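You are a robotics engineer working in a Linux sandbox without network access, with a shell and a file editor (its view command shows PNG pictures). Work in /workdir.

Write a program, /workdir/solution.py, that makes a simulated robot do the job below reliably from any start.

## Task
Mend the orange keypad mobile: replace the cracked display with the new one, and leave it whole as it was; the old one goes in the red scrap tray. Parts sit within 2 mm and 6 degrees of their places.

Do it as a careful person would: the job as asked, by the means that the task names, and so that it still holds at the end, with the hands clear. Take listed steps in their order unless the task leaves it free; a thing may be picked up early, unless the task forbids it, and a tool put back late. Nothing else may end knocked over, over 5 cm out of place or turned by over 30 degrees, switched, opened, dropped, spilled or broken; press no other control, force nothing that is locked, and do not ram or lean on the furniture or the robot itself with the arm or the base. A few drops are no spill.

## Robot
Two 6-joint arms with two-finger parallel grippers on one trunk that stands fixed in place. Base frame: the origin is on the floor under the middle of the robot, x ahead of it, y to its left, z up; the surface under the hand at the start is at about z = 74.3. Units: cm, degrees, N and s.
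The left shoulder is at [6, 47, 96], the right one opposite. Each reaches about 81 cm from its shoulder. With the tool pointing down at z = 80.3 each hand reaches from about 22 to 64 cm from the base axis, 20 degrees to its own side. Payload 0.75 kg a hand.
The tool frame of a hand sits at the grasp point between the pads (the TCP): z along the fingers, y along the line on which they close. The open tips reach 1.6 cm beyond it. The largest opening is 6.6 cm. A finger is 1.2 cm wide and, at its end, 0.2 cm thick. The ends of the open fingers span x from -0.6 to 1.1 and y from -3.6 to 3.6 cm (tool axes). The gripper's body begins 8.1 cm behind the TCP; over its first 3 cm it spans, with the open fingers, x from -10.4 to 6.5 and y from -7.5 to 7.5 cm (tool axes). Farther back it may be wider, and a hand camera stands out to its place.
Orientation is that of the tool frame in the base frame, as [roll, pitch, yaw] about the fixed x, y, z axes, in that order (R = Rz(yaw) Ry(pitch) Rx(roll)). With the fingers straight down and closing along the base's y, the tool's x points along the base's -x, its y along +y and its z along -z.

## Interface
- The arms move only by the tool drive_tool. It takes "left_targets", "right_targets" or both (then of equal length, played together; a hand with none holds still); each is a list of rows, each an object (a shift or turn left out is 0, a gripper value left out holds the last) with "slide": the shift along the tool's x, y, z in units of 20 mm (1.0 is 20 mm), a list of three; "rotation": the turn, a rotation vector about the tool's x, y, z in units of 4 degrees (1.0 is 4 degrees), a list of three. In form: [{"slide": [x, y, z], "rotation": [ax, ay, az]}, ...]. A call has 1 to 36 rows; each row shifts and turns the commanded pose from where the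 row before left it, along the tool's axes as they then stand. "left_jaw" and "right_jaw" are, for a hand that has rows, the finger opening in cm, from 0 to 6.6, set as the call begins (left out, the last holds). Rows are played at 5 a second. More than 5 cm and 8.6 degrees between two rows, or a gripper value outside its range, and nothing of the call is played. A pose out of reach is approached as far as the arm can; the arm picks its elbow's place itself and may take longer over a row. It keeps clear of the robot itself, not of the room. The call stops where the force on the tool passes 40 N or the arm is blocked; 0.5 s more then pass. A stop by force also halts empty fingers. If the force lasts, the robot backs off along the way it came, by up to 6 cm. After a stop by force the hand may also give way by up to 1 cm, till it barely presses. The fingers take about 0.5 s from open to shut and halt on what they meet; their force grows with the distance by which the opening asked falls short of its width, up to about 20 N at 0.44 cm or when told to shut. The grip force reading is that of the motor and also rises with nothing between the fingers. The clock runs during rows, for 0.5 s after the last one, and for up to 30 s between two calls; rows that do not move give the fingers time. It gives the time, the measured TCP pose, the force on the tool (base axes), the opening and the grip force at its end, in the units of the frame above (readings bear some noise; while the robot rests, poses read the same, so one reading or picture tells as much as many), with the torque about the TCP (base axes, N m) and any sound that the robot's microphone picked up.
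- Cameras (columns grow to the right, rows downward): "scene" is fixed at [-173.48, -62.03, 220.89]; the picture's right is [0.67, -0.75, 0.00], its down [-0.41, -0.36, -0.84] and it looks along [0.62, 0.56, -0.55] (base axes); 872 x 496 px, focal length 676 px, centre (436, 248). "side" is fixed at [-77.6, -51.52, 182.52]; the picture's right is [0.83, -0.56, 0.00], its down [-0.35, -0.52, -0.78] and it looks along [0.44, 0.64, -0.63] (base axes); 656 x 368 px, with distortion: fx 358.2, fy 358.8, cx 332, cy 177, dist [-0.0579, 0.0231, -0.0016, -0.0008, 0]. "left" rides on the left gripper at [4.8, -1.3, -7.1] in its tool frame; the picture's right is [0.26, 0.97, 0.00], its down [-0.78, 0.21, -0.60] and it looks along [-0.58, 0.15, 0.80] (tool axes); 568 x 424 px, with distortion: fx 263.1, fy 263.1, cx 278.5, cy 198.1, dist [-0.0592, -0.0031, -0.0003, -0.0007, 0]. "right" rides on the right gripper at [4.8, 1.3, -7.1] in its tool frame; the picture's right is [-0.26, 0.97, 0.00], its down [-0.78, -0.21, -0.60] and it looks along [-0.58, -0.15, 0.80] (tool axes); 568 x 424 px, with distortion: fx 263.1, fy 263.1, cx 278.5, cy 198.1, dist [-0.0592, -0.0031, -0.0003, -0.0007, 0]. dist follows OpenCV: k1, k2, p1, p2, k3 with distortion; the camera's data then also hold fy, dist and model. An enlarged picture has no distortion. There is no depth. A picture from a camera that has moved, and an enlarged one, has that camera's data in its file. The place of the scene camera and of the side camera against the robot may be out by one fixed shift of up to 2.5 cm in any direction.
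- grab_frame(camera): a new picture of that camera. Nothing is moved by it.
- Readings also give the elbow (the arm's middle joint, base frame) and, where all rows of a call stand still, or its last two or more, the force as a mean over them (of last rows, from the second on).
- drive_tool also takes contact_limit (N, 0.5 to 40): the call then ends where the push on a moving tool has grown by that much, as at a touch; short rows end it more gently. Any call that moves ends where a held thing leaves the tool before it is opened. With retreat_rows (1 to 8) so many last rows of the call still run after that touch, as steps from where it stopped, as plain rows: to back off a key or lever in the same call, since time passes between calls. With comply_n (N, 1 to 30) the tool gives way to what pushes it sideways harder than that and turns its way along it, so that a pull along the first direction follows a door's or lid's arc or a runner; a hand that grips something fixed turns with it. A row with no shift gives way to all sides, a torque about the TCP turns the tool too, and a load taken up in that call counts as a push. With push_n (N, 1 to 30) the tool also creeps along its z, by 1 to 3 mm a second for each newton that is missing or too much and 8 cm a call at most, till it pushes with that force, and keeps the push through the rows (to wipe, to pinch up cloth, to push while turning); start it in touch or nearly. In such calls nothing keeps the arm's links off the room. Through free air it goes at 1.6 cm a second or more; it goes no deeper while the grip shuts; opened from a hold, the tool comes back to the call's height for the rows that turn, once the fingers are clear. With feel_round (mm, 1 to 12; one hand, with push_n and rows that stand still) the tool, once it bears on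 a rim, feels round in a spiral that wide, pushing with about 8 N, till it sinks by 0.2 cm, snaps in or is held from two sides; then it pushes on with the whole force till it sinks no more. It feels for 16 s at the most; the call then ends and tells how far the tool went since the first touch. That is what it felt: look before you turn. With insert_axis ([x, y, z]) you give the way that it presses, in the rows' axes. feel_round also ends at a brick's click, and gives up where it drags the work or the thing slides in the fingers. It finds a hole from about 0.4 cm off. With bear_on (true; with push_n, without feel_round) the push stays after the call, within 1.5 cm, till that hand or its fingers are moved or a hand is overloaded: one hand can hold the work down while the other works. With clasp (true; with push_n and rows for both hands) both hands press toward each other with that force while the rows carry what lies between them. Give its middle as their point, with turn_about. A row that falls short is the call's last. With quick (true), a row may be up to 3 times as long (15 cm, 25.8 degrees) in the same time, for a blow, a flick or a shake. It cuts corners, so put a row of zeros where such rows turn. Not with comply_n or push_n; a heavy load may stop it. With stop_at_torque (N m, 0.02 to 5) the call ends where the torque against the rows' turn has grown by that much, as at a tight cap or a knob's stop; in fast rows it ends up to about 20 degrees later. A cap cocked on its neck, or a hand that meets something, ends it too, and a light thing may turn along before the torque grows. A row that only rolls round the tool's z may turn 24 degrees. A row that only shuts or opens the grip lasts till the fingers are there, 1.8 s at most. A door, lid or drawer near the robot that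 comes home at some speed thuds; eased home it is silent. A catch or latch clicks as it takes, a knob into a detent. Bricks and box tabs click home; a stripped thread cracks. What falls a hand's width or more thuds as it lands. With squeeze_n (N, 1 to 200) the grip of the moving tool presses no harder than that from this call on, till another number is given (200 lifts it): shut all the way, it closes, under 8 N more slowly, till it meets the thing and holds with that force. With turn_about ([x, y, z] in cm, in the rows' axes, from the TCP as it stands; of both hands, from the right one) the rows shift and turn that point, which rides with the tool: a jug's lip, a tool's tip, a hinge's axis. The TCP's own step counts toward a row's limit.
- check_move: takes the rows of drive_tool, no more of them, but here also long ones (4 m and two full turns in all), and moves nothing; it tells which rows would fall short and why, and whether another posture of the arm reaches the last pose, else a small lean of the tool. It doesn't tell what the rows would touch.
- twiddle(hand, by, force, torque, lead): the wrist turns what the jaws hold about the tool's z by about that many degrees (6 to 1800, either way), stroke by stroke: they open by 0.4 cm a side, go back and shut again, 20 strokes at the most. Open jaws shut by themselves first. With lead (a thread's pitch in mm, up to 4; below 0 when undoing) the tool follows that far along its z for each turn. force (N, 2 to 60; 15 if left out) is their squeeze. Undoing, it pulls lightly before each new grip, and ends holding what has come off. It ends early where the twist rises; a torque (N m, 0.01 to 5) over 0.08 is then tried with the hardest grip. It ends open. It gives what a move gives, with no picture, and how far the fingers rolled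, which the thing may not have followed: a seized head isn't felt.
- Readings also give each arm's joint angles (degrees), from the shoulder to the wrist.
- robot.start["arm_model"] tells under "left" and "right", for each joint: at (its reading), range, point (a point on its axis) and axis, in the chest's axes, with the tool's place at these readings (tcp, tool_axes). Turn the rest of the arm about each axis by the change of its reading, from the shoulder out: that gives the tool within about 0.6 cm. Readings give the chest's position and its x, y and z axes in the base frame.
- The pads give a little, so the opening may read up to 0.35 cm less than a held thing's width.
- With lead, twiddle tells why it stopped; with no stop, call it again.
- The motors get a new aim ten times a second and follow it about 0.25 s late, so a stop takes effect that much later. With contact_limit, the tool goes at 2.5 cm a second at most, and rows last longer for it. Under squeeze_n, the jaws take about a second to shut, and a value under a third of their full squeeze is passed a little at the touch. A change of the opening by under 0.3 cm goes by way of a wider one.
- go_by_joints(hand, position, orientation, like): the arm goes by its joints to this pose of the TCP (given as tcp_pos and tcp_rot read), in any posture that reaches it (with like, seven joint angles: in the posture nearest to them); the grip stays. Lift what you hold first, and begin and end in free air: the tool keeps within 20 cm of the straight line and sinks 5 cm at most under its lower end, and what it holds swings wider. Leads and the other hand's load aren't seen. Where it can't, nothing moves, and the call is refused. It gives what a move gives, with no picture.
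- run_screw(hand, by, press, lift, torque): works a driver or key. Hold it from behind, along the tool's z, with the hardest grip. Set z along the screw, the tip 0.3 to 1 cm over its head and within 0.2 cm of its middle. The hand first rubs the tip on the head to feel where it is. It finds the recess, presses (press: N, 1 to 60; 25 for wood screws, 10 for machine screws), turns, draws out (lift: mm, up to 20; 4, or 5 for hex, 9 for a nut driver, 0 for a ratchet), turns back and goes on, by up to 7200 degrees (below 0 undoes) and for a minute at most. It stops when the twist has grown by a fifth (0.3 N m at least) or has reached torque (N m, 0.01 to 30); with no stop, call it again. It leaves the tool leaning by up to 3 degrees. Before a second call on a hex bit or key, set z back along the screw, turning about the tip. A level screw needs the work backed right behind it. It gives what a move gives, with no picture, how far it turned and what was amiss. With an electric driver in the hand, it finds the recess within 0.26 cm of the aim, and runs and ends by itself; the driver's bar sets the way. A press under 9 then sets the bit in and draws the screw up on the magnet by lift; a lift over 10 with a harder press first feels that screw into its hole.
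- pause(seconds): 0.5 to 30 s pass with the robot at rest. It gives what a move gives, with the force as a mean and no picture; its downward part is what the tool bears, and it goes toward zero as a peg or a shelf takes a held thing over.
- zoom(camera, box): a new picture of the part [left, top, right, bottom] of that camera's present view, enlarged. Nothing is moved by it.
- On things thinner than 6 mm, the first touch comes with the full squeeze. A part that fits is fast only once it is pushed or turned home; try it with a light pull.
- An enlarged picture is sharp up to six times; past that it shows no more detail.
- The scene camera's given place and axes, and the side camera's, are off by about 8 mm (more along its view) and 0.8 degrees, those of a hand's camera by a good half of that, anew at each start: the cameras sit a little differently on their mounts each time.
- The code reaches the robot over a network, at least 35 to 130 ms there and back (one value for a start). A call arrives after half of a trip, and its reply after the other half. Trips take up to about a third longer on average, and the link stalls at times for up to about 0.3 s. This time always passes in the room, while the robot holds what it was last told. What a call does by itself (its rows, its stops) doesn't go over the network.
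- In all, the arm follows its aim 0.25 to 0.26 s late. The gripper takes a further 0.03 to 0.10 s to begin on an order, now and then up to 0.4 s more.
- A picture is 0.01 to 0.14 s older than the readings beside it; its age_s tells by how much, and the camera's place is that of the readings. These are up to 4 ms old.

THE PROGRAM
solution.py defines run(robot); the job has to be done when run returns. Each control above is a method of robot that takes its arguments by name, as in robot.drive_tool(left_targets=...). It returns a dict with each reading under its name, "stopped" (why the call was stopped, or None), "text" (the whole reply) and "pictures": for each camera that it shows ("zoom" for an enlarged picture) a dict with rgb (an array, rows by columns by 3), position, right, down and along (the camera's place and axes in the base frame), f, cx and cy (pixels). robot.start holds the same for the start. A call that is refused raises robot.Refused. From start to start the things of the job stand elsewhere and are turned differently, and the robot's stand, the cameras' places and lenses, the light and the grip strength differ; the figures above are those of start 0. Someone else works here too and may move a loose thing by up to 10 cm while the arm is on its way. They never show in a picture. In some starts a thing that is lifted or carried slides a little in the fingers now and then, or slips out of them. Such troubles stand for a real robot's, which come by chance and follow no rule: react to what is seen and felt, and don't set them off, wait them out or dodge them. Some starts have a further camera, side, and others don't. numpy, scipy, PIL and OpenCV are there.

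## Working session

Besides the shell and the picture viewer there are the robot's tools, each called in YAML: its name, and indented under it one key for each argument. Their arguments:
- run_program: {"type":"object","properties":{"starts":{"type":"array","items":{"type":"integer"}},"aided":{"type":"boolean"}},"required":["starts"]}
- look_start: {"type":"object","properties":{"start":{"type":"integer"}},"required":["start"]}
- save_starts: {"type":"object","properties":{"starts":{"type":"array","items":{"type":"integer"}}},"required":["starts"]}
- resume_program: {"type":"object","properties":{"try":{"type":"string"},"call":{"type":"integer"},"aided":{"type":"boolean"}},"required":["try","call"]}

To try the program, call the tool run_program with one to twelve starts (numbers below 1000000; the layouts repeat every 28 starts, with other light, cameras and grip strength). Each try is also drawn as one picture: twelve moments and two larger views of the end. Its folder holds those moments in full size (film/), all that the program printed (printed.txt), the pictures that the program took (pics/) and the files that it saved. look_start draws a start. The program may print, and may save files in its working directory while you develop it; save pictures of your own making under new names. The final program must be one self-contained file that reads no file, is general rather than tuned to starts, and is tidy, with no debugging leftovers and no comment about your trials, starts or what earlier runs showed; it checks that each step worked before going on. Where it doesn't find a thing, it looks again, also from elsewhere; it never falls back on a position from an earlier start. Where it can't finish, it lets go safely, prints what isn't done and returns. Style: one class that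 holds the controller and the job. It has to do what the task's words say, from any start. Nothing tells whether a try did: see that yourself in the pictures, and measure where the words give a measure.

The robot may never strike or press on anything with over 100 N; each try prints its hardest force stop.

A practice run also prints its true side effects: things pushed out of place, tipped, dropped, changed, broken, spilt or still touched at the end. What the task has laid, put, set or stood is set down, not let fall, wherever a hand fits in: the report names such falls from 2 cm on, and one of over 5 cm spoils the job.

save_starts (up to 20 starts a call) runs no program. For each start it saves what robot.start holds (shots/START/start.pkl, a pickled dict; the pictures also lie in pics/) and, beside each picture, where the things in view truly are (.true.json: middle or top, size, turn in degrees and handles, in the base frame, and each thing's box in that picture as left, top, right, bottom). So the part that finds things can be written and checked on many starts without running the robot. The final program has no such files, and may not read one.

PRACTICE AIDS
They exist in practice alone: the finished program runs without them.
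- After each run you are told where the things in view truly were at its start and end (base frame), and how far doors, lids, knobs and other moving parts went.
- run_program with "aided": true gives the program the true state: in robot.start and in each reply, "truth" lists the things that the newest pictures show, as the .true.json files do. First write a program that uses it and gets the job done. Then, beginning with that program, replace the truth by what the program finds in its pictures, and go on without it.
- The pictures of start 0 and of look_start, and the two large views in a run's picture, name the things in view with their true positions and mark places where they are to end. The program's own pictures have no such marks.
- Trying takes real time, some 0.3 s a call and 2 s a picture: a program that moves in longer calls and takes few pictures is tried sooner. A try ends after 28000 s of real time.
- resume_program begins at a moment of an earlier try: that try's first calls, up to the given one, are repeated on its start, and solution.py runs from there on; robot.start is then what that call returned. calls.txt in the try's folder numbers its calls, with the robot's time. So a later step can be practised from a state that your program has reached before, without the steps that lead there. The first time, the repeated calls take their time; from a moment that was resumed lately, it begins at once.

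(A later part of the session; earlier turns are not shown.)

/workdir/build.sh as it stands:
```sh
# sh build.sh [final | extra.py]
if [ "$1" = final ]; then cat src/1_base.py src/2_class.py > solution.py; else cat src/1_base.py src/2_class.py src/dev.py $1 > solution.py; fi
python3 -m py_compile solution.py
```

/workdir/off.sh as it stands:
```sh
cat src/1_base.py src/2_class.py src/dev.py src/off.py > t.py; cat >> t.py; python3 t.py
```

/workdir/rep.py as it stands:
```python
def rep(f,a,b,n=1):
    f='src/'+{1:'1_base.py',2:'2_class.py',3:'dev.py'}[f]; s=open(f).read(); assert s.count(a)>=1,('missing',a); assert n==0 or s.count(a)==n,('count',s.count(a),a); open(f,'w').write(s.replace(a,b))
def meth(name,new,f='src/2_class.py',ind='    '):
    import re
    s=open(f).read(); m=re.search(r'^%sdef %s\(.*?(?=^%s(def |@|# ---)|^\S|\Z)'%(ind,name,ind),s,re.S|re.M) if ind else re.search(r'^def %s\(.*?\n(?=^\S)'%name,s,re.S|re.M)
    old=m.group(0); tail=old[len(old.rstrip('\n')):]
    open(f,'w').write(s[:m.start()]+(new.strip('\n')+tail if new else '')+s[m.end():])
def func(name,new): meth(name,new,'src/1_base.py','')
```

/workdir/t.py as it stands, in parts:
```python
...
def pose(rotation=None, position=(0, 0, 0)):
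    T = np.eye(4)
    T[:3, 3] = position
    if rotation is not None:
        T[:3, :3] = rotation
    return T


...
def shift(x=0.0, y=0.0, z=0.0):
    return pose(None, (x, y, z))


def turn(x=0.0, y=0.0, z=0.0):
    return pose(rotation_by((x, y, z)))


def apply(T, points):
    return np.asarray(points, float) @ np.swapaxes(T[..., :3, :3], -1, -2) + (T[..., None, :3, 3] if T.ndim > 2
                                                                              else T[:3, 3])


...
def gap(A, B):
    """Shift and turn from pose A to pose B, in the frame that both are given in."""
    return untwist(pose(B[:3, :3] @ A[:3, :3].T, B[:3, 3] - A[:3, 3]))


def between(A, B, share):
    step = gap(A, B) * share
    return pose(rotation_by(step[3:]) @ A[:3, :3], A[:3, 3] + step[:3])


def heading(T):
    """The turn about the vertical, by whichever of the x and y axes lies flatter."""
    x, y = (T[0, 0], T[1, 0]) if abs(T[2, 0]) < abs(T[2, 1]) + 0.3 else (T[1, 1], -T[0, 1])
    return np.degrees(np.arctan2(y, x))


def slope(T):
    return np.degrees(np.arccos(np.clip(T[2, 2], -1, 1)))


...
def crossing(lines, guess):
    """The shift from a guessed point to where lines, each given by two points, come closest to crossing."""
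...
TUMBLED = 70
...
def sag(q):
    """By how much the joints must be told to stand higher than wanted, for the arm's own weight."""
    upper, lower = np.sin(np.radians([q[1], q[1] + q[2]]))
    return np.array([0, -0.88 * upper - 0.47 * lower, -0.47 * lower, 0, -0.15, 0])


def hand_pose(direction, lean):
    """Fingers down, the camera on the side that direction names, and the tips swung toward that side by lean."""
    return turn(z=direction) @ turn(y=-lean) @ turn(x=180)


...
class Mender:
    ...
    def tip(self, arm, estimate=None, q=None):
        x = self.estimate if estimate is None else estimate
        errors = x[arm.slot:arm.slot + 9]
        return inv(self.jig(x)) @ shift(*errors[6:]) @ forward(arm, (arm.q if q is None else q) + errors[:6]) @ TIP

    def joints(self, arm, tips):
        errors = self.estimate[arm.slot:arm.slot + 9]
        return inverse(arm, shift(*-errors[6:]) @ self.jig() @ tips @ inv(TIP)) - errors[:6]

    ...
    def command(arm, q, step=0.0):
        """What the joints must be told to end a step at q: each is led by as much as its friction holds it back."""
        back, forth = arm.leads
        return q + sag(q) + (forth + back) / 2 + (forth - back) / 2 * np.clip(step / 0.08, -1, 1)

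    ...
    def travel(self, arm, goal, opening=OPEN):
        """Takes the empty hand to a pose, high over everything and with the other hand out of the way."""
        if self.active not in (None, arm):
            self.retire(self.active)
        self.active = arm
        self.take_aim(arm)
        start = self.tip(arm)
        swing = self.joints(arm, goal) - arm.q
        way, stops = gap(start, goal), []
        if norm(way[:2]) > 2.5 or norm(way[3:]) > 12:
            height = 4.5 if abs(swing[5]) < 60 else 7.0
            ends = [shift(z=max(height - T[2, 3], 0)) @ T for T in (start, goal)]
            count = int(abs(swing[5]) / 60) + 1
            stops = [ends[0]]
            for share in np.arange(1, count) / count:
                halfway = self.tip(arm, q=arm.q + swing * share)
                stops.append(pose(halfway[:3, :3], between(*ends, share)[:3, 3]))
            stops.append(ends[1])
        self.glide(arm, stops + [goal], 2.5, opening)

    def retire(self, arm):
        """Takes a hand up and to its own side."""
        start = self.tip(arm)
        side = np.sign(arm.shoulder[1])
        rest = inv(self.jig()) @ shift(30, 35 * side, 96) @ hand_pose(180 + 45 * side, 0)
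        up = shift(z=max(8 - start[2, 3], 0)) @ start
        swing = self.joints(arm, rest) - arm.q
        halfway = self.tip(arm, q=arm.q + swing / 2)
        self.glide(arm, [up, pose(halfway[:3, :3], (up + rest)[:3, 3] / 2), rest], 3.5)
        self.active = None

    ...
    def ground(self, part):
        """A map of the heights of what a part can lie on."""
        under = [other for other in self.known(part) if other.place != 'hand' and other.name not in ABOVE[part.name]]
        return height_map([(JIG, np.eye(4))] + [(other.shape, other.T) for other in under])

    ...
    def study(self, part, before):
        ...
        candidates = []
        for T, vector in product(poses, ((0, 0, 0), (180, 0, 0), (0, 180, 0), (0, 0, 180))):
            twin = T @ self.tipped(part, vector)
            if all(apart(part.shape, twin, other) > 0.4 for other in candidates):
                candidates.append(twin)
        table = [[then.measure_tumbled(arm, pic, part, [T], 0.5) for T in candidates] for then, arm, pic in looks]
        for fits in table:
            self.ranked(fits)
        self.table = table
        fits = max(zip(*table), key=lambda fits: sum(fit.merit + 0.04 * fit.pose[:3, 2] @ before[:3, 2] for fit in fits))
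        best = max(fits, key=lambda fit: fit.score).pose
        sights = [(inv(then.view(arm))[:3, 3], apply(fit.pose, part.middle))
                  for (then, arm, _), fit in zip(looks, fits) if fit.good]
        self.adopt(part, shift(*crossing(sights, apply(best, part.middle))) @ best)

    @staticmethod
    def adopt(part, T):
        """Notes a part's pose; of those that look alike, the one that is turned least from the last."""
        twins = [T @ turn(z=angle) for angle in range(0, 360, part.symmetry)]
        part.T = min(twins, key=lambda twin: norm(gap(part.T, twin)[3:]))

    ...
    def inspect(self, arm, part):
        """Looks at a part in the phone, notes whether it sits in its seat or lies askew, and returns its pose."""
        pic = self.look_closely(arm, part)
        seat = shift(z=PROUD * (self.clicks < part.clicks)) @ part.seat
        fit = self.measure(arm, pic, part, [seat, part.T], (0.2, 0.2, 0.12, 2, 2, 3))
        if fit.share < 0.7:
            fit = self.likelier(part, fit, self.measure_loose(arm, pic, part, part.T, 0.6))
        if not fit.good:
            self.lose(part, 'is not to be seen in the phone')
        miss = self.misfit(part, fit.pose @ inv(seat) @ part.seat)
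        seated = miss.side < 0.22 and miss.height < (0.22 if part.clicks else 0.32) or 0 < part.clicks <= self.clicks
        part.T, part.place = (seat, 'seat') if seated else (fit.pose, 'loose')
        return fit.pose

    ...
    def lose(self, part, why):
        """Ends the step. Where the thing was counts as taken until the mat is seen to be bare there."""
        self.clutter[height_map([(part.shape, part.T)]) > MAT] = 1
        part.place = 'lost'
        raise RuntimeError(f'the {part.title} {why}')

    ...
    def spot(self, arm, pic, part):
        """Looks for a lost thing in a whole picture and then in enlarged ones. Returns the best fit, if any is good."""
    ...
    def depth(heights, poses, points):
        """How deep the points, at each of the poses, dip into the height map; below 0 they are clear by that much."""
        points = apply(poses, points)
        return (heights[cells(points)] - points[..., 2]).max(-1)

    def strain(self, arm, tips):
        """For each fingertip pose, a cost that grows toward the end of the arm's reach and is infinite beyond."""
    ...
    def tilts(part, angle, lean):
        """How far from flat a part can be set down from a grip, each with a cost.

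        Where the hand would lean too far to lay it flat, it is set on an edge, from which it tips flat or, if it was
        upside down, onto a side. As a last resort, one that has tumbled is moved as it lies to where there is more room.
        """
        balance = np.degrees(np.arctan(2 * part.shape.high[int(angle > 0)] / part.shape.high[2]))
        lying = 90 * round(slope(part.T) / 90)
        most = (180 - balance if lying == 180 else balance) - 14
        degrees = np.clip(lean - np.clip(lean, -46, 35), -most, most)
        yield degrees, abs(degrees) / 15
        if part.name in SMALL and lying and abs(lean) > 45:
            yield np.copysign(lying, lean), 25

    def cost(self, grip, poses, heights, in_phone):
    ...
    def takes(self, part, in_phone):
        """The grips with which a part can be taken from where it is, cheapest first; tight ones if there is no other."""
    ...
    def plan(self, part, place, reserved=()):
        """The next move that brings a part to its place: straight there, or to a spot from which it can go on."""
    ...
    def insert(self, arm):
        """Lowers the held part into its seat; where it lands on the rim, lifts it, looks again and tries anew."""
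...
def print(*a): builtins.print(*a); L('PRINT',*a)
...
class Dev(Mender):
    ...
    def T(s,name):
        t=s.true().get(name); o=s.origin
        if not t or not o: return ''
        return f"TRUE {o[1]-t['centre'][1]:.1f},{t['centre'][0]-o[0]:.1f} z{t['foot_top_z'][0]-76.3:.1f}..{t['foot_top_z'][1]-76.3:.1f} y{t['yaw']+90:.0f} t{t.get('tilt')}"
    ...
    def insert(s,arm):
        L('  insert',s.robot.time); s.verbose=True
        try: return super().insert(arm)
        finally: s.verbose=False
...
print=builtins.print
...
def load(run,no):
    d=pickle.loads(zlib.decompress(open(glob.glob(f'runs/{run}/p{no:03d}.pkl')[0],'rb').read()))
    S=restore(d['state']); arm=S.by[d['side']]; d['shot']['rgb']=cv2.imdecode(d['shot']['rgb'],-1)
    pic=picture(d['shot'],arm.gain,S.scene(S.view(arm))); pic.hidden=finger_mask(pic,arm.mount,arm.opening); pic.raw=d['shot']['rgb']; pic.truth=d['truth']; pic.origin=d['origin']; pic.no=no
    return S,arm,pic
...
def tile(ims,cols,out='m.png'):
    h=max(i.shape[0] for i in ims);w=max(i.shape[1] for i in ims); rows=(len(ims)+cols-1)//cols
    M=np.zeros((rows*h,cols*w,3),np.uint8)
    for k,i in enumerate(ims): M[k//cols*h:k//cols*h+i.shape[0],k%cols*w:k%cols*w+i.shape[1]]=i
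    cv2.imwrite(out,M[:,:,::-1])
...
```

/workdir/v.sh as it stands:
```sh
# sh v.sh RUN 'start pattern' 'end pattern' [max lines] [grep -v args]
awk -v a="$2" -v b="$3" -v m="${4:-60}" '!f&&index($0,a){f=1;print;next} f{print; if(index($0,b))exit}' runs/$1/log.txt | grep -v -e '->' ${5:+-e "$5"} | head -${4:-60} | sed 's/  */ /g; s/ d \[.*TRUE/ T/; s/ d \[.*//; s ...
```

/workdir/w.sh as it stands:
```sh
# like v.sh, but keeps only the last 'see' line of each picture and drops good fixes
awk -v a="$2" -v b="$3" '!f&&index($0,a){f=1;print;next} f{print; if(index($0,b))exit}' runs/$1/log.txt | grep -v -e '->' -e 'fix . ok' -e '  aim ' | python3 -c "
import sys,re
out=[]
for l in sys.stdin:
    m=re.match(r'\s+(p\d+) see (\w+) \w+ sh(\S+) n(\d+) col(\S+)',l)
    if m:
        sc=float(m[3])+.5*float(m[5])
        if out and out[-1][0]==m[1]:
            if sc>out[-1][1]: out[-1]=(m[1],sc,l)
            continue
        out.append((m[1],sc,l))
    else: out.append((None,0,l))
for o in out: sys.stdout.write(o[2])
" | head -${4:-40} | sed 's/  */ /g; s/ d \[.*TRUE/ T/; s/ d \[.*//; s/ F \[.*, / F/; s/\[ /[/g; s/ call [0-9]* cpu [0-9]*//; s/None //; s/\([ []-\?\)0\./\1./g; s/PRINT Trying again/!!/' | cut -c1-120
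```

```bash
cd /workdir && python3 - <<'E'
from rep import *
rep(2,"        self.table = table\n","")
rep(2,"""        self.adopt(part, shift(*crossing(sights, apply(best, part.middle))) @ best)
""","""        best = shift(*crossing(sights, apply(best, part.middle))) @ best
        self.adopt(part, shift(z=np.clip(self.depth(self.ground(part), best, part.hull), -0.4, 0)) @ best)
""")
rep(2,"""        upside down, onto a side. As a last resort, one that has tumbled is moved as it lies to where there is more room.
""","""        upside down, onto a side. One that has tumbled and is hard to take is first moved as it lies to a better spot.
""")
rep(2,"""            yield np.copysign(lying, lean), 25
""","""            awkward = part.failed or abs(slope(part.T) - lying) > 12
            yield np.copysign(lying, lean), -0.05 * lying if awkward else 25
""")
rep(2,"""            if not fit.good:
                self.lose(part, 'is not where it was')
            part.T = fit.pose
        change""","""            if not fit.good:
                part.failed += [grip] * bool(slope(part.T) > TUMBLED)
                self.lose(part, 'is not where it was')
            part.T = fit.pose
        change""")
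E
sh build.sh; cat dev/tumble.py; (cat <<'E'
for no,name in ((166,'battery'),(238,'speaker'),(255,'speaker'),(68,'camera'),(52,'camera')):
    S,arm,pic=load('040_start46',no); part=S.parts[name]
    for k in range(3):
        m=S.plan(part,'seat')
        if not m: print(no,'none'); break
        g=m.grip; print(no,name,part.place,'t%.0f'%slope(part.T),g.arm.side,g.turn,g.middle,'hand slope %.0f'%(180-slope(part.T@g.T)),'goal',m.goal[:3,3],'t%.0f'%slope(m.goal),'hand there %.0f'%(180-slope(m.goal@g.T)),'cost %.1f'%m.cost); part.failed.append(g)
E
) | sh off.sh
```

```text
import re
for run in ('038_start19','038_start22','038_start18'):
    log=open(f'runs/{run}/log.txt').read()
    no=int(re.search(r'p(\d+) ',log[log.index('== pick camera from mat'):])[1])
    S,arm,pic=load(run,no)
    for name in SMALL:
        part=S.parts[name]; T0=part.T; out=[]
        for vec in ((90,0),(0,90),(180,0)):
            row=''
            for h in (0,90,180,270):
                T=levelled(T0,0)@turn(z=h)@S.tipped(part,vec); T[2,3]+=MAT-apply(T,part.hull)[:,2].min()
                part.T,part.place=T,'loose'; t=time.time(); m=S.plan(part,'seat')
                if m:
                    up=(T@m.grip.T)[2,2]; row+=' %s%.0f/%.0f/%.0f'%(m.grip.arm.side[0],np.degrees(np.arccos(-up)),slope(m.goal),m.cost)
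                else: row+=' --'
            out.append(row)
        part.T=T0; part.place='mat'; print(run,name,T0[:2,3].round(0),'|'.join(out),'%.1fs'%(time.time()-t))
166 battery loose t156 left 90 [0.   0.   0.56] hand slope 18 goal [  9.   -11.    -0.92] t180 hand there 42 cost 6.5
166 battery loose t156 right 90 [0.   1.   0.56] hand slope 18 goal [  9.   -10.25  -0.92] t180 hand there 42 cost 8.6
166 battery loose t156 left 90 [0.   0.   0.56] hand slope 18 goal [  9.   -11.    -0.92] t180 hand there 42 cost 14.0
238 speaker loose t173 left 0 [0.   0.   0.54] hand slope 46 goal [  8.25 -11.75  -1.  ] t103 hand there 35 cost 19.9
238 speaker loose t173 right 90 [0.   0.7  0.54] hand slope 16 goal [ 9.   -7.25 -0.9 ] t180 hand there 22 cost 8.6
238 speaker loose t173 left 0 [0.   0.   0.54] hand slope 46 goal [ -6.75 -15.5   -0.9 ] t180 hand there 42 cost 10.5
255 speaker loose t177 left 0 [0.   0.   0.54] hand slope 39 goal [  7.5  -11.75  -1.  ] t103 hand there 35 cost 19.9
255 speaker loose t177 left 0 [0.   0.   0.54] hand slope 29 goal [ -3.  -15.5  -0.9] t180 hand there 32 cost 11.0
255 speaker loose t177 right 0 [0.   0.   0.54] hand slope 29 goal [  4.5 -14.   -0.9] t180 hand there 32 cost 15.1
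68 camera loose t178 right 90 [0.   0.   0.54] hand slope 43 goal [  5.25 -17.75  -1.19] t103 hand there 35 cost 22.3
68 camera loose t178 right 0 [-0.08  0.    0.54] hand slope 40 goal [  8.25 -17.75  -0.98] t180 hand there 42 cost 7.1
68 camera loose t178 left 90 [0.   0.   0.54] hand slope 43 goal [  7.5  -10.25  -0.98] t180 hand there 42 cost 9.1
52 camera loose t90 right 90 [0.   0.   0.54] hand slope 22 goal [ 7.5  -6.5  -1.68] t33 hand there 35 cost 10.8
52 camera loose t90 right 90 [0.   0.   0.54] hand slope 22 goal [  9.   -10.25  -1.4 ] t90 hand there 22 cost 8.4
52 camera loose t90 right 90 [0.   0.   0.54] hand slope 22 goal [  9.   -10.25  -1.4 ] t90 hand there 22 cost 13.4
```

```bash
cd /workdir && python3 - <<'E'
from rep import *
rep(2,"""            awkward = part.failed or abs(slope(part.T) - lying) > 12
            yield np.copysign(lying, lean), -0.05 * lying if awkward else 25
""","""            awkward = part.failed or abs(slope(part.T) - lying) > 12
            yield np.copysign(lying, lean), (abs(abs(lean) - lying) - abs(lean)) / 12 + (3 if awkward else 35)
""")
E
sed -i 's/^SEED=2/SEED=3/' src/x_tumble.py; sh build.sh src/x_tumble.py
```

```text
(no output)
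```

run_program:
  starts: [46,50]
  aided: true

```text
start 46: the program ran to its end; ended at 1052 s after 801 calls; force stops 0; side effects: none; picture: runs/041_start46/film.png
truly, at the start (base frame, cm): new display middle [49.2, -11.6, 75.1], turned -95.0 degrees; front shell middle [45.0, 4.0, 76.9], turned -90.0 degrees; grey middle frame middle [45.0, 4.0, 77.3], turned -90.0 degrees; orange back cover middle [45.0, 4.0, 78.2], turned -90.0 degrees; red scrap tray top [32.0, -16.0, 74.7], turned -93.0 degrees; white spray pump middle [28.5, -34.3, 78.7], turned -90.0 degrees; red scrap tray middle [32.0, -16.0, 75.5], turned -93.0 degrees; yellow cloth middle [46.0, -37.5, 75.5]
truly, at the end (base frame, cm): new display middle [49.2, -11.6, 75.1], turned -95.0 degrees; blue main board middle [45.0, 4.0, 77.4], turned -90.0 degrees; green phone battery middle [45.0, 6.9, 77.8], turned -90.0 degrees; black speaker box middle [45.0, 0.5, 77.8], turned -90.0 degrees; front shell middle [45.0, 4.0, 76.9], turned -90.0 degrees; grey middle frame middle [45.0, 4.0, 77.3], turned -90.0 degrees; orange back cover middle [36.2, 5.7, 74.7], turned -90.0 degrees; red scrap tray top [32.0, -16.0, 74.7], turned -93.0 degrees; white spray pump middle [28.5, -34.3, 78.7], turned -90.0 degrees; yellow cloth middle [46.0, -37.5, 75.5]; red scrap tray middle [32.0, -16.0, 75.5], turned -93.0 degrees
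Trying again: the camera module was dropped.
RESULT camera seat 3
Trying again: the speaker was dropped.
RESULT speaker seat 7
Trying again: the battery slipped out of the fingers.
RESULT battery seat 3
Trying again: the camera module was dropped.
RESULT camera seat 3
Trying again: the speaker was dropped.
Trying again: the fingers do not get to the speaker.
RESULT speaker seat 10
Trying again: the battery was dropped.
RESULT battery seat 4
The new display is in, the phone is closed and the cracked display lies in the tray.

start 50: the program ran to its end; ended at 896 s after 735 calls; force stops 0; side effects: none; picture: runs/041_start50/film.png
truly, at the start (base frame, cm): new display middle [52.9, -28.4, 75.1], turned -90.0 degrees; front shell middle [50.0, -6.0, 76.9], turned -90.0 degrees; grey middle frame middle [50.0, -6.0, 77.3], turned -90.0 degrees; orange back cover middle [50.0, -6.0, 78.2], turned -90.0 degrees; red scrap tray top [37.0, -26.0, 74.7], turned -93.0 degrees; white spray pump middle [33.5, -44.3, 78.7], turned -90.0 degrees; red scrap tray middle [37.0, -26.0, 75.5], turned -93.0 degrees; yellow cloth middle [51.0, -47.5, 75.5]
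truly, at the end (base frame, cm): new display middle [52.9, -28.4, 75.1], turned -90.0 degrees; blue main board middle [50.0, -6.0, 77.4], turned -90.0 degrees; green phone battery middle [50.0, -3.2, 77.8], turned -90.0 degrees; black speaker box middle [50.0, -9.4, 77.8], turned -90.0 degrees; camera module middle [50.0, -11.3, 77.8], turned 90.0 degrees; front shell middle [50.0, -6.0, 76.9], turned -90.0 degrees; grey middle frame middle [50.0, -6.0, 77.3], turned -90.0 degrees; orange back cover middle [41.0, -7.0, 74.7], turned -89.0 degrees; red scrap tray top [37.0, -26.1, 74.7], turned -93.0 degrees; white spray pump middle [33.5, -44.3, 78.7], turned -90.0 degrees; red scrap tray middle [37.0, -26.1, 75.5], turned -93.0 degrees; yellow cloth middle [51.0, -47.5, 75.5]
Trying again: the camera module was dropped.
RESULT camera seat 7
Trying again: a move is out of the right arm's reach.
RESULT speaker seat 1
Trying again: a move is out of the right arm's reach.
RESULT battery seat 1
Trying again: the camera module was dropped.
RESULT camera seat 7
Trying again: the speaker was dropped.
RESULT speaker seat 3
Trying again: the battery was dropped.
RESULT battery seat 4
The new display is in, the phone is closed and the cracked display lies in the tray.
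```

```bash
cd /workdir; grep -n -B7 -A3 'out of the right' runs/041_start50/log.txt | grep -v -e '->' | sed 's/  */ /g' | cut -c1-150; grep -h '  aim' runs/041*/log.txt | python3 -c "
import sys,re,numpy as np
A=np.array([[float(x) for x in re.findall(r'-?\d+\.\d*',l)][:7] for l in sys.stdin if 'e-' not in l and 'e+' not in l]); print(len(A),A.mean(0).round(2),A.min(0),A.max(0))"
```

```text
209- p82 see camera ok sh0.90 n72 col0.69 [ 5.2 -0.03 1.03 -0.5 0.02 -0.09] d [ 0. -0. 0.01 0.02 0.01 -0.03] TRUE 5.3,0.0 z1.0..2.0 y90 t2
210- let go [ 5.2 -0.03 1.03 -0.5 0.02 -0.09] F [-4.9, -4.5, 1.9]
211- p83 fix r ok 228/264 jump [-0.01 0.01 0.02 -0.02 0.09 -0.04] tip [ 5.04 -0.05 3.92]
212- p83 see camera ok sh0.80 n89 col0.75 [ 5.21 -0.04 0.99 0.04 0.17 -0.33] d [ 0.01 -0. -0.04 0.54 0.15 -0.24] TRUE 5.3,0.0 z1.0..2.0 y90 t0
213-PRINT RESULT camera seat 7
214-== pick speaker from seat t=393.1 call 308 cpu 55 right at [0. 0. 0.67] dir 180 lean 15 cost 0.0
215- aim 1.5 s [ 0.02 0.02 0.2 0. -0. -0. ]
216:PRINT Trying again: a move is out of the right arm's reach.
217- aim 0.7 s [ 0.04 -0.04 -0.1 -0.1 -0.1 -0.02]
218-PRINT RESULT speaker seat 1
219-== pick battery from seat t=397.7 call 312 cpu 56 right at [0. 0. 0.73] dir -0 lean 20 cost 0.4
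220- aim 1.4 s [ 0.1 -0.12 -0.44 -0.19 -0.2 0.17]
221:PRINT Trying again: a move is out of the right arm's reach.
222- aim 0.7 s [ 0.08 -0.1 -0.23 -0.19 -0.1 0.06]
223-PRINT RESULT battery seat 1
224-== pick camera from seat t=402.1 call 316 cpu 56 right at [-0.08 0. 0.67] dir 180 lean 15 cost 0.0
162 [ 2.05  0.01 -0.   -0.01 -0.   -0.01  0.  ] [ 0.7  -0.11 -0.16 -0.44 -0.39 -0.4  -0.2 ] [9.4  0.14 0.14 0.25 0.39 0.31 0.17]
```

```bash
cd /workdir && sh off.sh <<'E'
S,arm,pic=load('041_start50',83); part=S.parts['speaker']; m=S.plan(part,'mat'); g=m.grip
goal=shift(z=2)@part.T@g.T
print(arm.side,g.arm.side,arm.q,S.joints(arm,goal),arm.lowest,arm.highest)
S.take_aim=lambda a:None
def glide(arm,goals,*a):
    tips=[S.tip(arm)]
    for goal in goals:
        s=tips[-1]; tips+=[between(s,goal,(i+1)/3) for i in range(3)]
    print(S.joints(arm,np.array(tips)).round(0))
S.glide=glide; S.travel(arm,goal)
E
```

```text
right right [ 41.79  78.16  13.5   -6.79  96.85 -49.24] [ 35.94  61.16  48.33  13.99  63.82 119.5 ] [-175.   -92.8    9.  -175.    15.  -175. ] [175.    81.2  166.79 175.   125.98 175.  ]
[[ 42.  78.  14.  -7.  97. -49.]
 [ 42.  78.  12.  -7.  99. -49.]
 [ 42.  78.  10.  -7. 101. -50.]
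 [ 42.  79.   6.  -7. 104. -50.]
 [ 41.  77.  10.  -4. 101. -31.]
 [ 40.  73.  18.  -2.  95. -12.]
 [ 40.  69.  25.   0.  89.   7.]
 [ 39.  68.  27.   3.  87.  26.]
 [ 38.  66.  31.   5.  84.  44.]
 [ 38.  63.  37.   7.  79.  63.]
 [ 37.  62.  39.  10.  76.  82.]
 [ 36.  61.  42.  12.  73. 101.]
 [ 36.  59.  47.  13.  68. 121.]
 [ 36.  59.  47.  14.  67. 120.]
 [ 36.  60.  48.  14.  65. 120.]
 [ 36.  61.  48.  14.  64. 119.]]
```

```bash
cd /workdir && python3 - <<'E'
from rep import *
meth('glide','''    def path(self, arm, goals, step):
        """The joints along straight lines of the fingertips, by so many cm a row; None where they leave the reach."""
        tips = [self.tip(arm)]
        for goal in goals:
            start = tips[-1]
            way = gap(start, goal)
            count = int(max(norm(way[:3]) / step, norm(way[3:]) / 7)) + 1
            tips += [between(start, goal, (i + 1) / count) for i in range(count)]
        path = np.vstack([arm.q, self.joints(arm, np.array(tips[1:]))])
        beyond = np.maximum(np.maximum(arm.lowest + 1 - path, path - arm.highest + 1), 0)
        return None if (beyond > beyond[0] + 0.2).any() or np.abs(np.diff(path, axis=0)).max() > 45 else path

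    def glide(self, arm, goals, step=1.5, opening=None):
        path = self.path(arm, goals, step)
        if path is None:
            raise RuntimeError(f'a move is out of the {arm.side} arm\\'s reach')
        commands = [self.command(arm, q, q - before) for before, q in zip(path, path[1:])]
        if len(commands) > 1:
            commands.insert(0, commands[0] - path[1] + path[0])
        self.play(arm, commands, opening)
        arm.hold = self.command(arm, arm.q)

    def fly(self, arm, stops, step, opening=None):
        """Moves the empty hand through free air: by way of the stops or, where it cannot, high up by its joints."""
        if self.path(arm, stops, step) is None:
            across = np.linspace(arm.q, self.joints(arm, stops[-1]), 16)
            for q in across:
                while self.tip(arm, q=q)[2, 3] < 7:
                    q[1] -= 0.5
            up, down = np.linspace(arm.q, across[0], 6), np.linspace(across[-1], self.joints(arm, stops[-1]), 6)
            stops, step = [self.tip(arm, q=q) for q in (*up[1:-1], *across, *down[1:])], 4
        self.glide(arm, stops, step, opening)
''')
rep(2,"self.glide(arm, stops + [goal], 2.5, opening)","self.fly(arm, stops + [goal], 2.5, opening)")
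rep(2,"self.glide(arm, [up, pose(halfway[:3, :3], (up + rest)[:3, 3] / 2), rest], 3.5)","self.fly(arm, [up, pose(halfway[:3, :3], (up + rest)[:3, 3] / 2), rest], 3.5)")
E
sh build.sh; sh off.sh <<'E'
S,arm,pic=load('041_start50',83); part=S.parts['speaker']; m=S.plan(part,'mat'); g=m.grip
goal=shift(z=2)@part.T@g.T
S.take_aim=lambda a:None
got=[]
def play(arm,commands,opening=None): got.append(np.array([S.tip(arm,q=q-sag(q))[:3,3] for q in commands]))
S.play=play; S.travel(arm,goal); print(got[-1][::3].round(1).tolist()); S.retire(arm); print(got[-1][::3].round(1).tolist())
# random reachable poses: is there always a way between them?
rng=np.random.default_rng(0); P=[]
while len(P)<60:
    T=shift(rng.uniform(-14,24),rng.uniform(-18,10),rng.choice([-1.5,1.5]))@hand_pose(rng.uniform(0,360),rng.uniform(-46,40))
    if np.isfinite(S.strain(arm,T[None])[0]): P.append(shift(z=2)@T)
n=bad=fb=0; orig=S.path; low=[]
for A in P[:30]:
    for B in P[30:]+[None]:
        arm.q=S.joints(arm,A); S.active=arm; n+=1; none=[]
        def path(*a):
            r=orig(*a); none.append(r is None); return r
        S.path=path
        try: S.travel(arm,B) if B is not None else S.retire(arm)
        except RuntimeError: bad+=1
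        fb+=none[0]
print(n,'fallback',fb,'bad',bad)
E
```

```text
[[4.9, 0.0, 4.9], [4.6, 0.4, 7.1], [4.4, 0.8, 8.2], [4.1, 0.9, 8.0], [3.8, 0.9, 7.9], [3.5, 1.0, 7.8], [3.2, 1.0, 8.3], [3.0, 1.0, 8.3], [2.9, 1.0, 8.3], [2.9, 0.9, 7.8], [2.9, 0.9, 7.9], [2.9, 0.8, 8.0], [3.1, 0.4, 6.0], [3.4, -0.1, 3.9]]
[[4.9, 0.0, 4.9], [4.6, 0.4, 7.1], [5.2, 0.5, 8.1], [7.2, -0.1, 9.0], [9.3, -0.8, 11.9], [11.5, -2.0, 14.6], [14.0, -3.7, 16.8], [16.6, -5.9, 18.7], [19.3, -8.4, 20.0], [22.0, -11.3, 20.8], [24.6, -14.5, 21.0], [27.1, -17.9, 20.8], [28.7, -20.2, 20.1], [28.7, -20.2, 20.1]]
930 fallback 0 bad 0
```

```bash
cd /workdir && sh build.sh
```

```text
(no output)
```

run_program:
  starts: [196,197,198,199,200,201,202,203]
  aided: true

```text
start 196: the program ran to its end; ended at 636 s after 599 calls; force stops 0; side effects: none; picture: runs/042_start196/film.png
truly, at the start (base frame, cm): new display middle [51.1, -11.9, 75.1], turned -89.0 degrees; front shell middle [45.0, 4.0, 76.9], turned -90.0 degrees; grey middle frame middle [45.0, 4.0, 77.3], turned -90.0 degrees; orange back cover middle [45.0, 4.0, 78.2], turned -90.0 degrees; red scrap tray top [38.8, -16.1, 74.7], turned 89.0 degrees; white spray pump middle [28.5, -34.3, 78.7], turned -90.0 degrees; red scrap tray middle [38.8, -16.1, 75.5], turned 89.0 degrees; yellow cloth middle [46.0, -37.5, 75.5]
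truly, at the end (base frame, cm): new display middle [45.0, 0.8, 76.9], turned -90.0 degrees; blue main board middle [45.0, 4.0, 77.4], turned -90.0 degrees; green phone battery middle [45.0, 6.9, 77.8], turned -90.0 degrees; black speaker box middle [44.9, 0.6, 77.8], turned -90.0 degrees; camera module middle [44.9, -1.2, 77.8], turned -90.0 degrees; front shell middle [45.0, 4.0, 76.9], turned -90.0 degrees; grey middle frame middle [45.0, 4.0, 77.3], turned -90.0 degrees; orange back cover middle [45.0, 4.0, 78.2], turned -90.0 degrees; cracked display middle [38.8, -16.1, 75.0], turned -91.0 degrees; red scrap tray top [38.8, -16.1, 74.7], turned 89.0 degrees; white spray pump middle [28.5, -34.3, 78.7], turned -90.0 degrees; yellow cloth middle [46.0, -37.5, 75.5]; red scrap tray middle [38.8, -16.1, 75.5], turned 89.0 degrees
The new display is in, the phone is closed and the cracked display lies in the tray.

start 197: the program ran to its end; ended at 659 s after 605 calls; force stops 0; side effects: none; picture: runs/042_start197/film.png
truly, at the start (base frame, cm): new display middle [53.0, -8.8, 74.6], turned -72.0 degrees; front shell middle [45.0, 4.0, 76.9], turned -90.0 degrees; grey middle frame middle [45.0, 4.0, 77.3], turned -90.0 degrees; orange back cover middle [45.0, 4.0, 78.2], turned -90.0 degrees; red scrap tray top [32.0, -16.0, 74.7], turned -93.0 degrees; red scrap tray middle [32.0, -16.0, 75.5], turned -93.0 degrees; white spray pump middle [28.5, -34.3, 78.7], turned -90.0 degrees; yellow cloth middle [46.0, -37.5, 75.5]; phone repair leaflet middle [73.6, 2.6, 87.3], turned -81.0 degrees
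truly, at the end (base frame, cm): blue main board middle [45.0, 4.0, 77.4], turned -90.0 degrees; green phone battery middle [45.0, 6.9, 77.8], turned -90.0 degrees; black speaker box middle [45.0, 0.6, 77.8], turned -90.0 degrees; camera module middle [44.9, -1.2, 77.8], turned -90.0 degrees; front shell middle [45.0, 4.0, 76.9], turned -90.0 degrees; grey middle frame middle [45.0, 4.0, 77.3], turned -90.0 degrees; orange back cover middle [45.0, 4.0, 78.2], turned -90.0 degrees; cracked display middle [32.1, -15.9, 75.0], turned -94.0 degrees; red scrap tray top [31.9, -16.0, 74.7], turned -93.0 degrees; white spray pump middle [28.5, -34.3, 78.7], turned -90.0 degrees; yellow cloth middle [46.0, -37.5, 75.5]; red scrap tray middle [31.9, -16.0, 75.5], turned -93.0 degrees
The new display is in, the phone is closed and the cracked display lies in the tray.

start 198: the program ran to its end; ended at 679 s after 646 calls; force stops 0; side effects: none; picture: runs/042_start198/film.png
truly, at the start (base frame, cm): new display middle [48.3, -10.1, 74.6], turned -93.0 degrees; front shell middle [45.0, 4.0, 76.9], turned -90.0 degrees; grey middle frame middle [45.0, 4.0, 77.3], turned -90.0 degrees; orange back cover middle [45.0, 4.0, 78.2], turned -90.0 degrees; red scrap tray top [32.0, -16.0, 74.7], turned -93.0 degrees; red scrap tray middle [32.0, -16.0, 75.5], turned -93.0 degrees; white spray pump middle [28.5, -34.3, 78.7], turned -90.0 degrees
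truly, at the end (base frame, cm): new display middle [45.0, 0.8, 76.9], turned -90.0 degrees; blue main board middle [45.0, 4.0, 77.4], turned -90.0 degrees; green phone battery middle [45.0, 6.9, 77.8], turned -90.0 degrees; black speaker box middle [45.0, 0.6, 77.8], turned -90.0 degrees; camera module middle [45.0, -1.2, 77.8], turned -90.0 degrees; front shell middle [45.0, 4.0, 76.9], turned -90.0 degrees; grey middle frame middle [45.0, 4.0, 77.3], turned -90.0 degrees; orange back cover middle [45.0, 4.0, 78.2], turned -90.0 degrees; cracked display middle [31.9, -16.0, 75.0], turned -93.0 degrees; red scrap tray top [31.8, -16.0, 74.7], turned -92.0 degrees; white spray pump middle [28.5, -34.3, 78.7], turned -90.0 degrees; yellow cloth middle [46.0, -37.5, 75.5]; red scrap tray middle [31.8, -16.0, 75.5], turned -92.0 degrees
The new display is in, the phone is closed and the cracked display lies in the tray.

start 199: the program ran to its end; ended at 696 s after 629 calls; force stops 0; side effects: none; picture: runs/042_start199/film.png
truly, at the start (base frame, cm): new display middle [36.9, 5.0, 74.6], turned -78.0 degrees; front shell middle [45.0, 14.0, 76.9], turned -90.0 degrees; grey middle frame middle [45.0, 14.0, 77.3], turned -90.0 degrees; orange back cover middle [45.0, 14.0, 78.2], turned -90.0 degrees; red scrap tray top [32.0, -6.0, 74.7], turned -93.0 degrees; white spray pump middle [28.5, -24.3, 78.7], turned -90.0 degrees; red scrap tray middle [32.0, -6.0, 75.5], turned -93.0 degrees; yellow cloth middle [46.0, -27.5, 75.5]
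truly, at the end (base frame, cm): new display middle [45.0, 10.8, 76.9], turned -90.0 degrees; blue main board middle [45.0, 14.0, 77.4], turned -90.0 degrees; green phone battery middle [44.9, 16.9, 77.8], turned -90.0 degrees; black speaker box middle [45.0, 10.6, 77.8], turned -90.0 degrees; camera module middle [45.0, 8.8, 77.8], turned -90.0 degrees; front shell middle [45.0, 14.0, 76.9], turned -90.0 degrees; grey middle frame middle [45.0, 14.0, 77.3], turned -90.0 degrees; orange back cover middle [45.0, 14.0, 78.2], turned -90.0 degrees; cracked display middle [32.1, -6.2, 75.0], turned -93.0 degrees; red scrap tray top [32.1, -6.1, 74.7], turned -93.0 degrees; white spray pump middle [28.5, -24.3, 78.7], turned -90.0 degrees; yellow cloth middle [46.0, -27.5, 75.5]; red scrap tray middle [32.1, -6.1, 75.5], turned -93.0 degrees; white tray middle [67.8, -38.0, 75.5], turned -90.0 degrees
Trying again: the back cover slipped out of the fingers.
The new display is in, the phone is closed and the cracked display lies in the tray.

start 200: the program ran to its end; ended at 656 s after 596 calls; force stops 0; side effects: none; picture: runs/042_start200/film.png
truly, at the start (base frame, cm): new display middle [44.3, -15.7, 75.3], turned -77.0 degrees; front shell middle [45.0, 4.0, 76.9], turned -90.0 degrees; grey middle frame middle [45.0, 4.0, 77.3], turned -90.0 degrees; orange back cover middle [45.0, 4.0, 78.2], turned -90.0 degrees; red scrap tray top [32.0, -16.0, 74.7], turned -93.0 degrees; red scrap tray middle [32.0, -16.0, 75.5], turned -93.0 degrees; white spray pump middle [28.5, -34.3, 78.7], turned -90.0 degrees; yellow cloth middle [46.0, -37.5, 75.5]; phone repair leaflet middle [72.6, 7.2, 87.3], turned -96.0 degrees
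truly, at the end (base frame, cm): new display middle [45.0, 0.8, 76.9], turned -90.0 degrees; blue main board middle [45.0, 4.0, 77.4], turned -90.0 degrees; green phone battery middle [45.0, 6.9, 77.8], turned -90.0 degrees; black speaker box middle [45.0, 0.6, 77.8], turned -90.0 degrees; camera module middle [45.0, -1.2, 77.8], turned -90.0 degrees; front shell middle [45.0, 4.0, 76.9], turned -90.0 degrees; grey middle frame middle [45.0, 4.0, 77.3], turned -90.0 degrees; orange back cover middle [45.0, 4.0, 78.2], turned -90.0 degrees; cracked display middle [31.8, -16.1, 75.0], turned -94.0 degrees; red scrap tray top [31.7, -16.0, 74.7], turned -93.0 degrees; white spray pump middle [28.5, -34.3, 78.7], turned -90.0 degrees; yellow cloth middle [46.0, -37.5, 75.5]; red scrap tray middle [31.7, -16.0, 75.5], turned -93.0 degrees
The new display is in, the phone is closed and the cracked display lies in the tray.

start 201: the program ran to its end; ended at 693 s after 605 calls; force stops 0; side effects: none; picture: runs/042_start201/film.png
truly, at the start (base frame, cm): new display middle [50.1, -10.1, 75.4], turned -88.0 degrees; front shell middle [50.0, 9.0, 76.9], turned -90.0 degrees; grey middle frame middle [50.0, 9.0, 77.3], turned -90.0 degrees; orange back cover middle [50.0, 9.0, 78.2], turned -90.0 degrees; red scrap tray top [37.0, -11.0, 74.7], turned -93.0 degrees; red scrap tray middle [37.0, -11.0, 75.5], turned -93.0 degrees; white spray pump middle [33.5, -29.3, 78.7], turned -90.0 degrees; yellow cloth middle [51.0, -32.5, 75.5]; phone repair leaflet middle [77.8, 14.7, 87.3], turned -93.0 degrees
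truly, at the end (base frame, cm): new display middle [50.0, 5.8, 76.9], turned -90.0 degrees; front shell middle [50.0, 9.0, 76.9], turned -90.0 degrees; grey middle frame middle [50.0, 9.0, 77.3], turned -90.0 degrees; orange back cover middle [50.0, 9.0, 78.2], turned -90.0 degrees; cracked display middle [36.8, -9.4, 75.0], turned -93.0 degrees; red scrap tray top [36.8, -11.0, 74.7], turned -93.0 degrees; white spray pump middle [33.5, -29.3, 78.7], turned -90.0 degrees; yellow cloth middle [51.0, -32.5, 75.5]; red scrap tray middle [36.8, -11.0, 75.5], turned -93.0 degrees
The new display is in, the phone is closed and the cracked display lies in the tray.

start 202: the program ran to its end; ended at 554 s after 490 calls; force stops 0; side effects: none; picture: runs/042_start202/film.png
truly, at the start (base frame, cm): new display middle [51.0, -4.9, 74.6], turned -113.0 degrees; front shell middle [45.0, 9.0, 76.9], turned -90.0 degrees; grey middle frame middle [45.0, 9.0, 77.3], turned -90.0 degrees; orange back cover middle [45.0, 9.0, 78.2], turned -90.0 degrees; red scrap tray top [32.0, -11.0, 74.7], turned -93.0 degrees; red scrap tray middle [32.0, -11.0, 75.5], turned -93.0 degrees; white spray pump middle [28.5, -29.3, 78.7], turned -90.0 degrees; yellow cloth middle [46.0, -32.5, 75.5]; phone repair leaflet middle [71.7, 3.3, 87.3], turned -87.0 degrees
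truly, at the end (base frame, cm): new display middle [45.0, 5.8, 76.9], turned -90.0 degrees; blue main board middle [55.3, 1.8, 74.5], turned -88.0 degrees; green phone battery middle [37.8, -1.6, 74.8], turned -90.0 degrees; black speaker box middle [43.7, -2.5, 74.8], turned -90.0 degrees; camera module middle [33.2, -0.2, 74.8], turned -90.0 degrees; front shell middle [45.0, 9.0, 76.9], turned -90.0 degrees; grey middle frame middle [28.6, 12.7, 75.0], turned -90.0 degrees; orange back cover middle [36.4, 9.7, 74.7], turned -90.0 degrees; cracked display middle [31.8, -10.9, 75.0], turned -93.0 degrees; red scrap tray top [32.0, -11.0, 74.7], turned -93.0 degrees; white spray pump middle [28.5, -29.3, 78.7], turned -90.0 degrees; yellow cloth middle [46.0, -32.5, 75.5]; red scrap tray middle [32.0, -11.0, 75.5], turned -93.0 degrees
Trying again: the back cover slipped out of the fingers.
Trying again: the fingers missed the main board.
Trying again: the main board is not where it was.
Trying again: the main board cannot be taken as it seems to lie.
Trying again: the main board cannot be taken as it seems to lie.
Trying again: the main board cannot be taken as it seems to lie.
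Trying again: the main board cannot be taken as it seems to lie.
Trying again: the main board cannot be taken as it seems to lie.
Trying again: the main board cannot be taken as it seems to lie.
Trying again: the main board cannot be taken as it seems to lie.
Trying again: the main board cannot be taken as it seems to lie.
Trying again: the main board cannot be taken as it seems to lie.
Trying again: the main board cannot be taken as it seems to lie.
Trying again: the main board cannot be taken as it seems to lie.
Trying again: the main board cannot be taken as it seems to lie.
Not finished: the main board cannot be taken as it seems to lie. Not in place: main board, middle frame, camera module, speaker, battery, back cover.

start 203: the program ran to its end; ended at 634 s after 603 calls; force stops 0; side effects: none; picture: runs/042_start203/film.png
truly, at the start (base frame, cm): new display middle [50.7, -11.9, 75.1], turned -94.0 degrees; front shell middle [45.0, 4.0, 76.9], turned -90.0 degrees; grey middle frame middle [45.0, 4.0, 77.3], turned -90.0 degrees; orange back cover middle [45.0, 4.0, 78.2], turned -90.0 degrees; red scrap tray top [37.6, -14.2, 74.7], turned 88.0 degrees; red scrap tray middle [37.6, -14.2, 75.5], turned 88.0 degrees; white spray pump middle [28.5, -34.3, 78.7], turned -90.0 degrees; yellow cloth middle [46.0, -37.5, 75.5]
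truly, at the end (base frame, cm): new display middle [45.0, 0.8, 76.9], turned -90.0 degrees; blue main board middle [45.0, 4.0, 77.4], turned -90.0 degrees; green phone battery middle [45.0, 6.9, 77.8], turned -90.0 degrees; black speaker box middle [44.9, 0.5, 77.8], turned -90.0 degrees; camera module middle [45.0, -1.2, 77.8], turned -90.0 degrees; front shell middle [45.0, 4.0, 76.9], turned -90.0 degrees; grey middle frame middle [45.0, 4.0, 77.3], turned -90.0 degrees; orange back cover middle [45.0, 4.0, 78.2], turned -90.0 degrees; cracked display middle [37.4, -14.0, 75.0], turned -92.0 degrees; red scrap tray top [37.4, -14.2, 74.7], turned 88.0 degrees; white spray pump middle [28.5, -34.3, 78.7], turned -90.0 degrees; yellow cloth middle [46.0, -37.5, 75.5]; red scrap tray middle [37.4, -14.2, 75.5], turned 88.0 degrees
The new display is in, the phone is closed and the cracked display lies in the tray.
```

```bash
cd /workdir; python3 sm.py 042; sh w.sh 042_start202 'pick board from seat' 'pick old' 16; sh v.sh 042_start202 'pick board from mat' 'cannot be' 40
```

```text
042_start196 17 picks: new<l r15 in1 | fram<m l15 in2 snap | cove<m l15 in2 snap | END t 635.9 calls 599 pics 113 cpu 27
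042_start197 15 picks: new<l r15 c3.7 | fram<m l15 in2 snap | cove<m l15 in2 snap | END t 658.6 calls 605 pics 113 cpu 29
042_start198 15 picks: new<l r15 in1 | boar<l l15 in1 | fram<m l15 in2 snap | came<m r15 in2 | batt<m l15 in2 | cove<m l15 in2 snap | END t 678.5 calls 646 pics 116 cpu 28
042_start199 15 picks: new<l l15 in1 | fram<m l15 in3 snap pop snap | spea<m l15 in2 | cove<m l15 in0 !the back cover slipped out of the fingers. | cove<l l15 in2 snap | END t 696.0 calls 629 pics 114 cpu 31
042_start200 16 picks: new<l r10 in2 | fram<m l15 in2 snap | cove<m l15 in2 snap | END t 655.6 calls 596 pics 112 cpu 28
042_start201 16 picks: new<l r15 | new<l r15 | fram<m l15 in2 snap | came<m l15 in2 | cove<m l15 in2 snap | END t 693.4 calls 605 pics 118 cpu 31
042_start202 11 picks: cove<s l15 pop !the back cover slipped out of the fingers. | cove<l l15 c3.7 | new<l r30 c4.4 in1 | boar<m l15 !the fingers missed the main board. | boar<m l15 c5.5 !the main board is not where it was. !the main board cannot be taken as it seems to !the main board cannot be taken as it seems to !the main board cannot be taken as it seems to !the main board cannot be taken as it seems to !the main board cannot be taken as it seems to !the main board cannot be taken as it seems to !the main board cannot be taken as it seems to !the main board cannot be taken as it seems to !the main board cannot be taken as it seems to !the main board cannot be taken as it seems to !the main board cannot be taken as it seems to !the main board cannot be taken as it seems to !the main board cannot be taken as it seems to | END t 554.4 calls 490 pics 104 cpu 59
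042_start203 14 picks: new<l r20 in1 | fram<m l15 in2 snap | came<m l15 in3 | cove<m l15 in2 snap | END t 633.9 calls 603 pics 110 cpu 27
== pick board from seat t=265.1 left at [1.2 -. .23] dir 0 lean 15 cost .0
 p45 see board ok sh0.76 n138 col0.77 [. .03 .9 1.84 .19 .21] T .0,0.0 z0.9..1.3 y0 t0
 settle 9 [.1 .08 .09 .19 -.24 .21]
 shut w 2.99 tip [1.28 -. 1.17]
 p46 see board ok sh0.82 n126 col0.75 [.15 .16 1.65 .73 -. .05] T .1,0.2 z1.6..2.2 y0 t1
 held w 2.99 grasp off [-.08 .01 -.05 .15 .73 -.27] clicks 0
 carry to [-1.5 8.5 -2. . -. . ]
 p48 see board ok sh0.68 n103 col0.84 [-1.83 8.75 .74 -.07 -.17 .43] T -1.8,8.7 z0.7..1.2 y0 t0
 settle 8 [-.05 -.09 .12 -.19 .07 -.06]
 let go [-1.56 8.41 -1.98 -.19 .07 -.06] F2.8]
 p49 see board ok sh0.87 n164 col0.88 [-1.57 8.49 -2.01 1.48 .47 .52] T -1.6,8.5 z-2.0..-1.6 y0 t0
== pick old from seat t=299.0 left at [-1. -. .17] dir 0 lean 15 cost .4
== pick board from mat t=389.5 left at [1.2 .02 .24] dir 0 lean 15 cost .2
 aim 1.0 s [-.08 -.05 -.1 -.1 .2 .02]
 p63 fix l ok 263/391 jump [.24 .34 .17 .14 -.21 .23] tip [-.23 8.86 1.95]
 p64 see board ok sh0.80 n179 col0.90 [-1.6 8.5 -2.04 .44 .53 .77] T -1.6,8.5 z-2.0..-1.6 y0 t0
 p64 see board ok sh0.89 n167 col0.91 [-1.59 8.5 -1.98 2.15 .18 .76] T -1.6,8.5 z-2.0..-1.6 y0 t0
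 p63 see board ok sh0.90 n179 col0.91 [-1.6 8.5 -2.05 .51 .56 .73] T -1.6,8.5 z-2.0..-1.6 y0 t0
 settle 5 [.02 . -.02 -.35 .33 -.03]
 shut w .03 tip [-.38 8.51 -1.81]
PRINT Trying again: the fingers missed the main board.
 aim .8 s [.08 .04 .07 .1 -.2 .02]
== pick board from mat t=412.1 left at [1.2 . .23] dir 0 lean 15 cost 5.5
 aim .8 s [-.06 -.07 .01 -.2 .2 -.04]
 p65 fix l ok 260/397 jump [. -. -.03 -.01 .05 -.09] tip [-.44 8.63 1.7 ]
 p66 see board BAD sh0.25 n57 col-0.57 [-1.66 7.85 -2. -.01 -. .26] T 7.2,10.3 z-2.0..-1.6 y2 t0
 p66 see board BAD sh0.31 n51 col-0.48 [-1.83 8.36 -1.61 10.02 -4.37 1.76] T 7.2,10.3 z-2.0..-1.6 y2 t0
 p65 see board BAD sh0.27 n34 col-0.72 [1.69 5.62 -2. -.01 -.02 -.7 ] T 7.2,10.3 z-2.0..-1.6 y2 t0
 p65 see board BAD sh0.47 n69 col-0.22 [.72 10.72 -.49 9.56 -.38 .24] T 7.2,10.3 z-2.0..-1.6 y2 t0
PRINT Trying again: the main board is not where it was.
 aim .8 s [-.03 .07 .04 .19 -. .04]
 aim .8 s [-.03 -.03 -.05 -. . -.01]
 p67 fix l ok 589/638 jump [-.05 .12 .11 .06 -.14 -.18] tip [-1.43 10.98 7.57]
 p68 see board BAD sh0.43 n81 col0.36 [6.97 11.18 -1.76 -2.96 1.27 179.96] T 7.2,10.3 z-2.0..-1.6 y2 t0
 aim 2.9 s [-.03 .02 .04 .14 -. .02]
 p69 fix l ok 719/735 jump [-.01 -.07 -.02 -.14 -.01 -.09] tip [-4.54 9.33 15.69]
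 p70 see board ok sh0.48 n102 col0.41 [7.19 11.16 -1.97 -.11 -.35 .07] T 7.2,10.3 z-2.0..-1.6 y2 t0
 p71 see board ok sh0.58 n122 col0.41 [5.92 10.82 .6 .35 10. 1.41] T 7.2,10.3 z-2.0..-1.6 y2 t0
 p72 see board BAD sh0.33 n30 col0.31 [11.15 14.4 -1.73 -10.91 6.9 -90.3 ] T 7.2,10.3 z-2.0..-1.6 y2 t0
 aim 5.4 s [-.03 -.04 .06 -.13 .02 -.14]
 p73 fix l ok 494/562 jump [-.1 .24 .1 .22 .04 -.14] tip [4.75 10.44 8.27]
 p74 see board ok sh0.70 n91 col0.45 [7.22 11.14 -1.9 11.16 2.91 .23] T 7.2,10.3 z-2.0..-1.6 y2 t0
PRINT Trying again: the main board cannot be taken as it seems to lie.
```

```bash
cd /workdir && sh off.sh <<'E'
ims=[cv2.imread(f'runs/042_start202/{n}.jpg')[:,:,::-1] for n in ('v069fix','v070board','v073fix','v074board')]
tile(ims,2)
S,arm,pic=load('042_start202',74); part=S.parts['board']; part.T=shift(7.2,10.3,-2)@turn(z=2); part.place='loose'
for ph in (True,False): print([(g.arm.side,g.turn,round(heading(g.T)),round(np.degrees(np.arcsin(g.T[2,0]))),round(g.cost,1)) for g in S.takes(part,ph)])
m=S.plan(part,'seat'); print(m and (m.place,m.cost,m.goal[:3,3]))
E
```

```text
[]
[]
None
```

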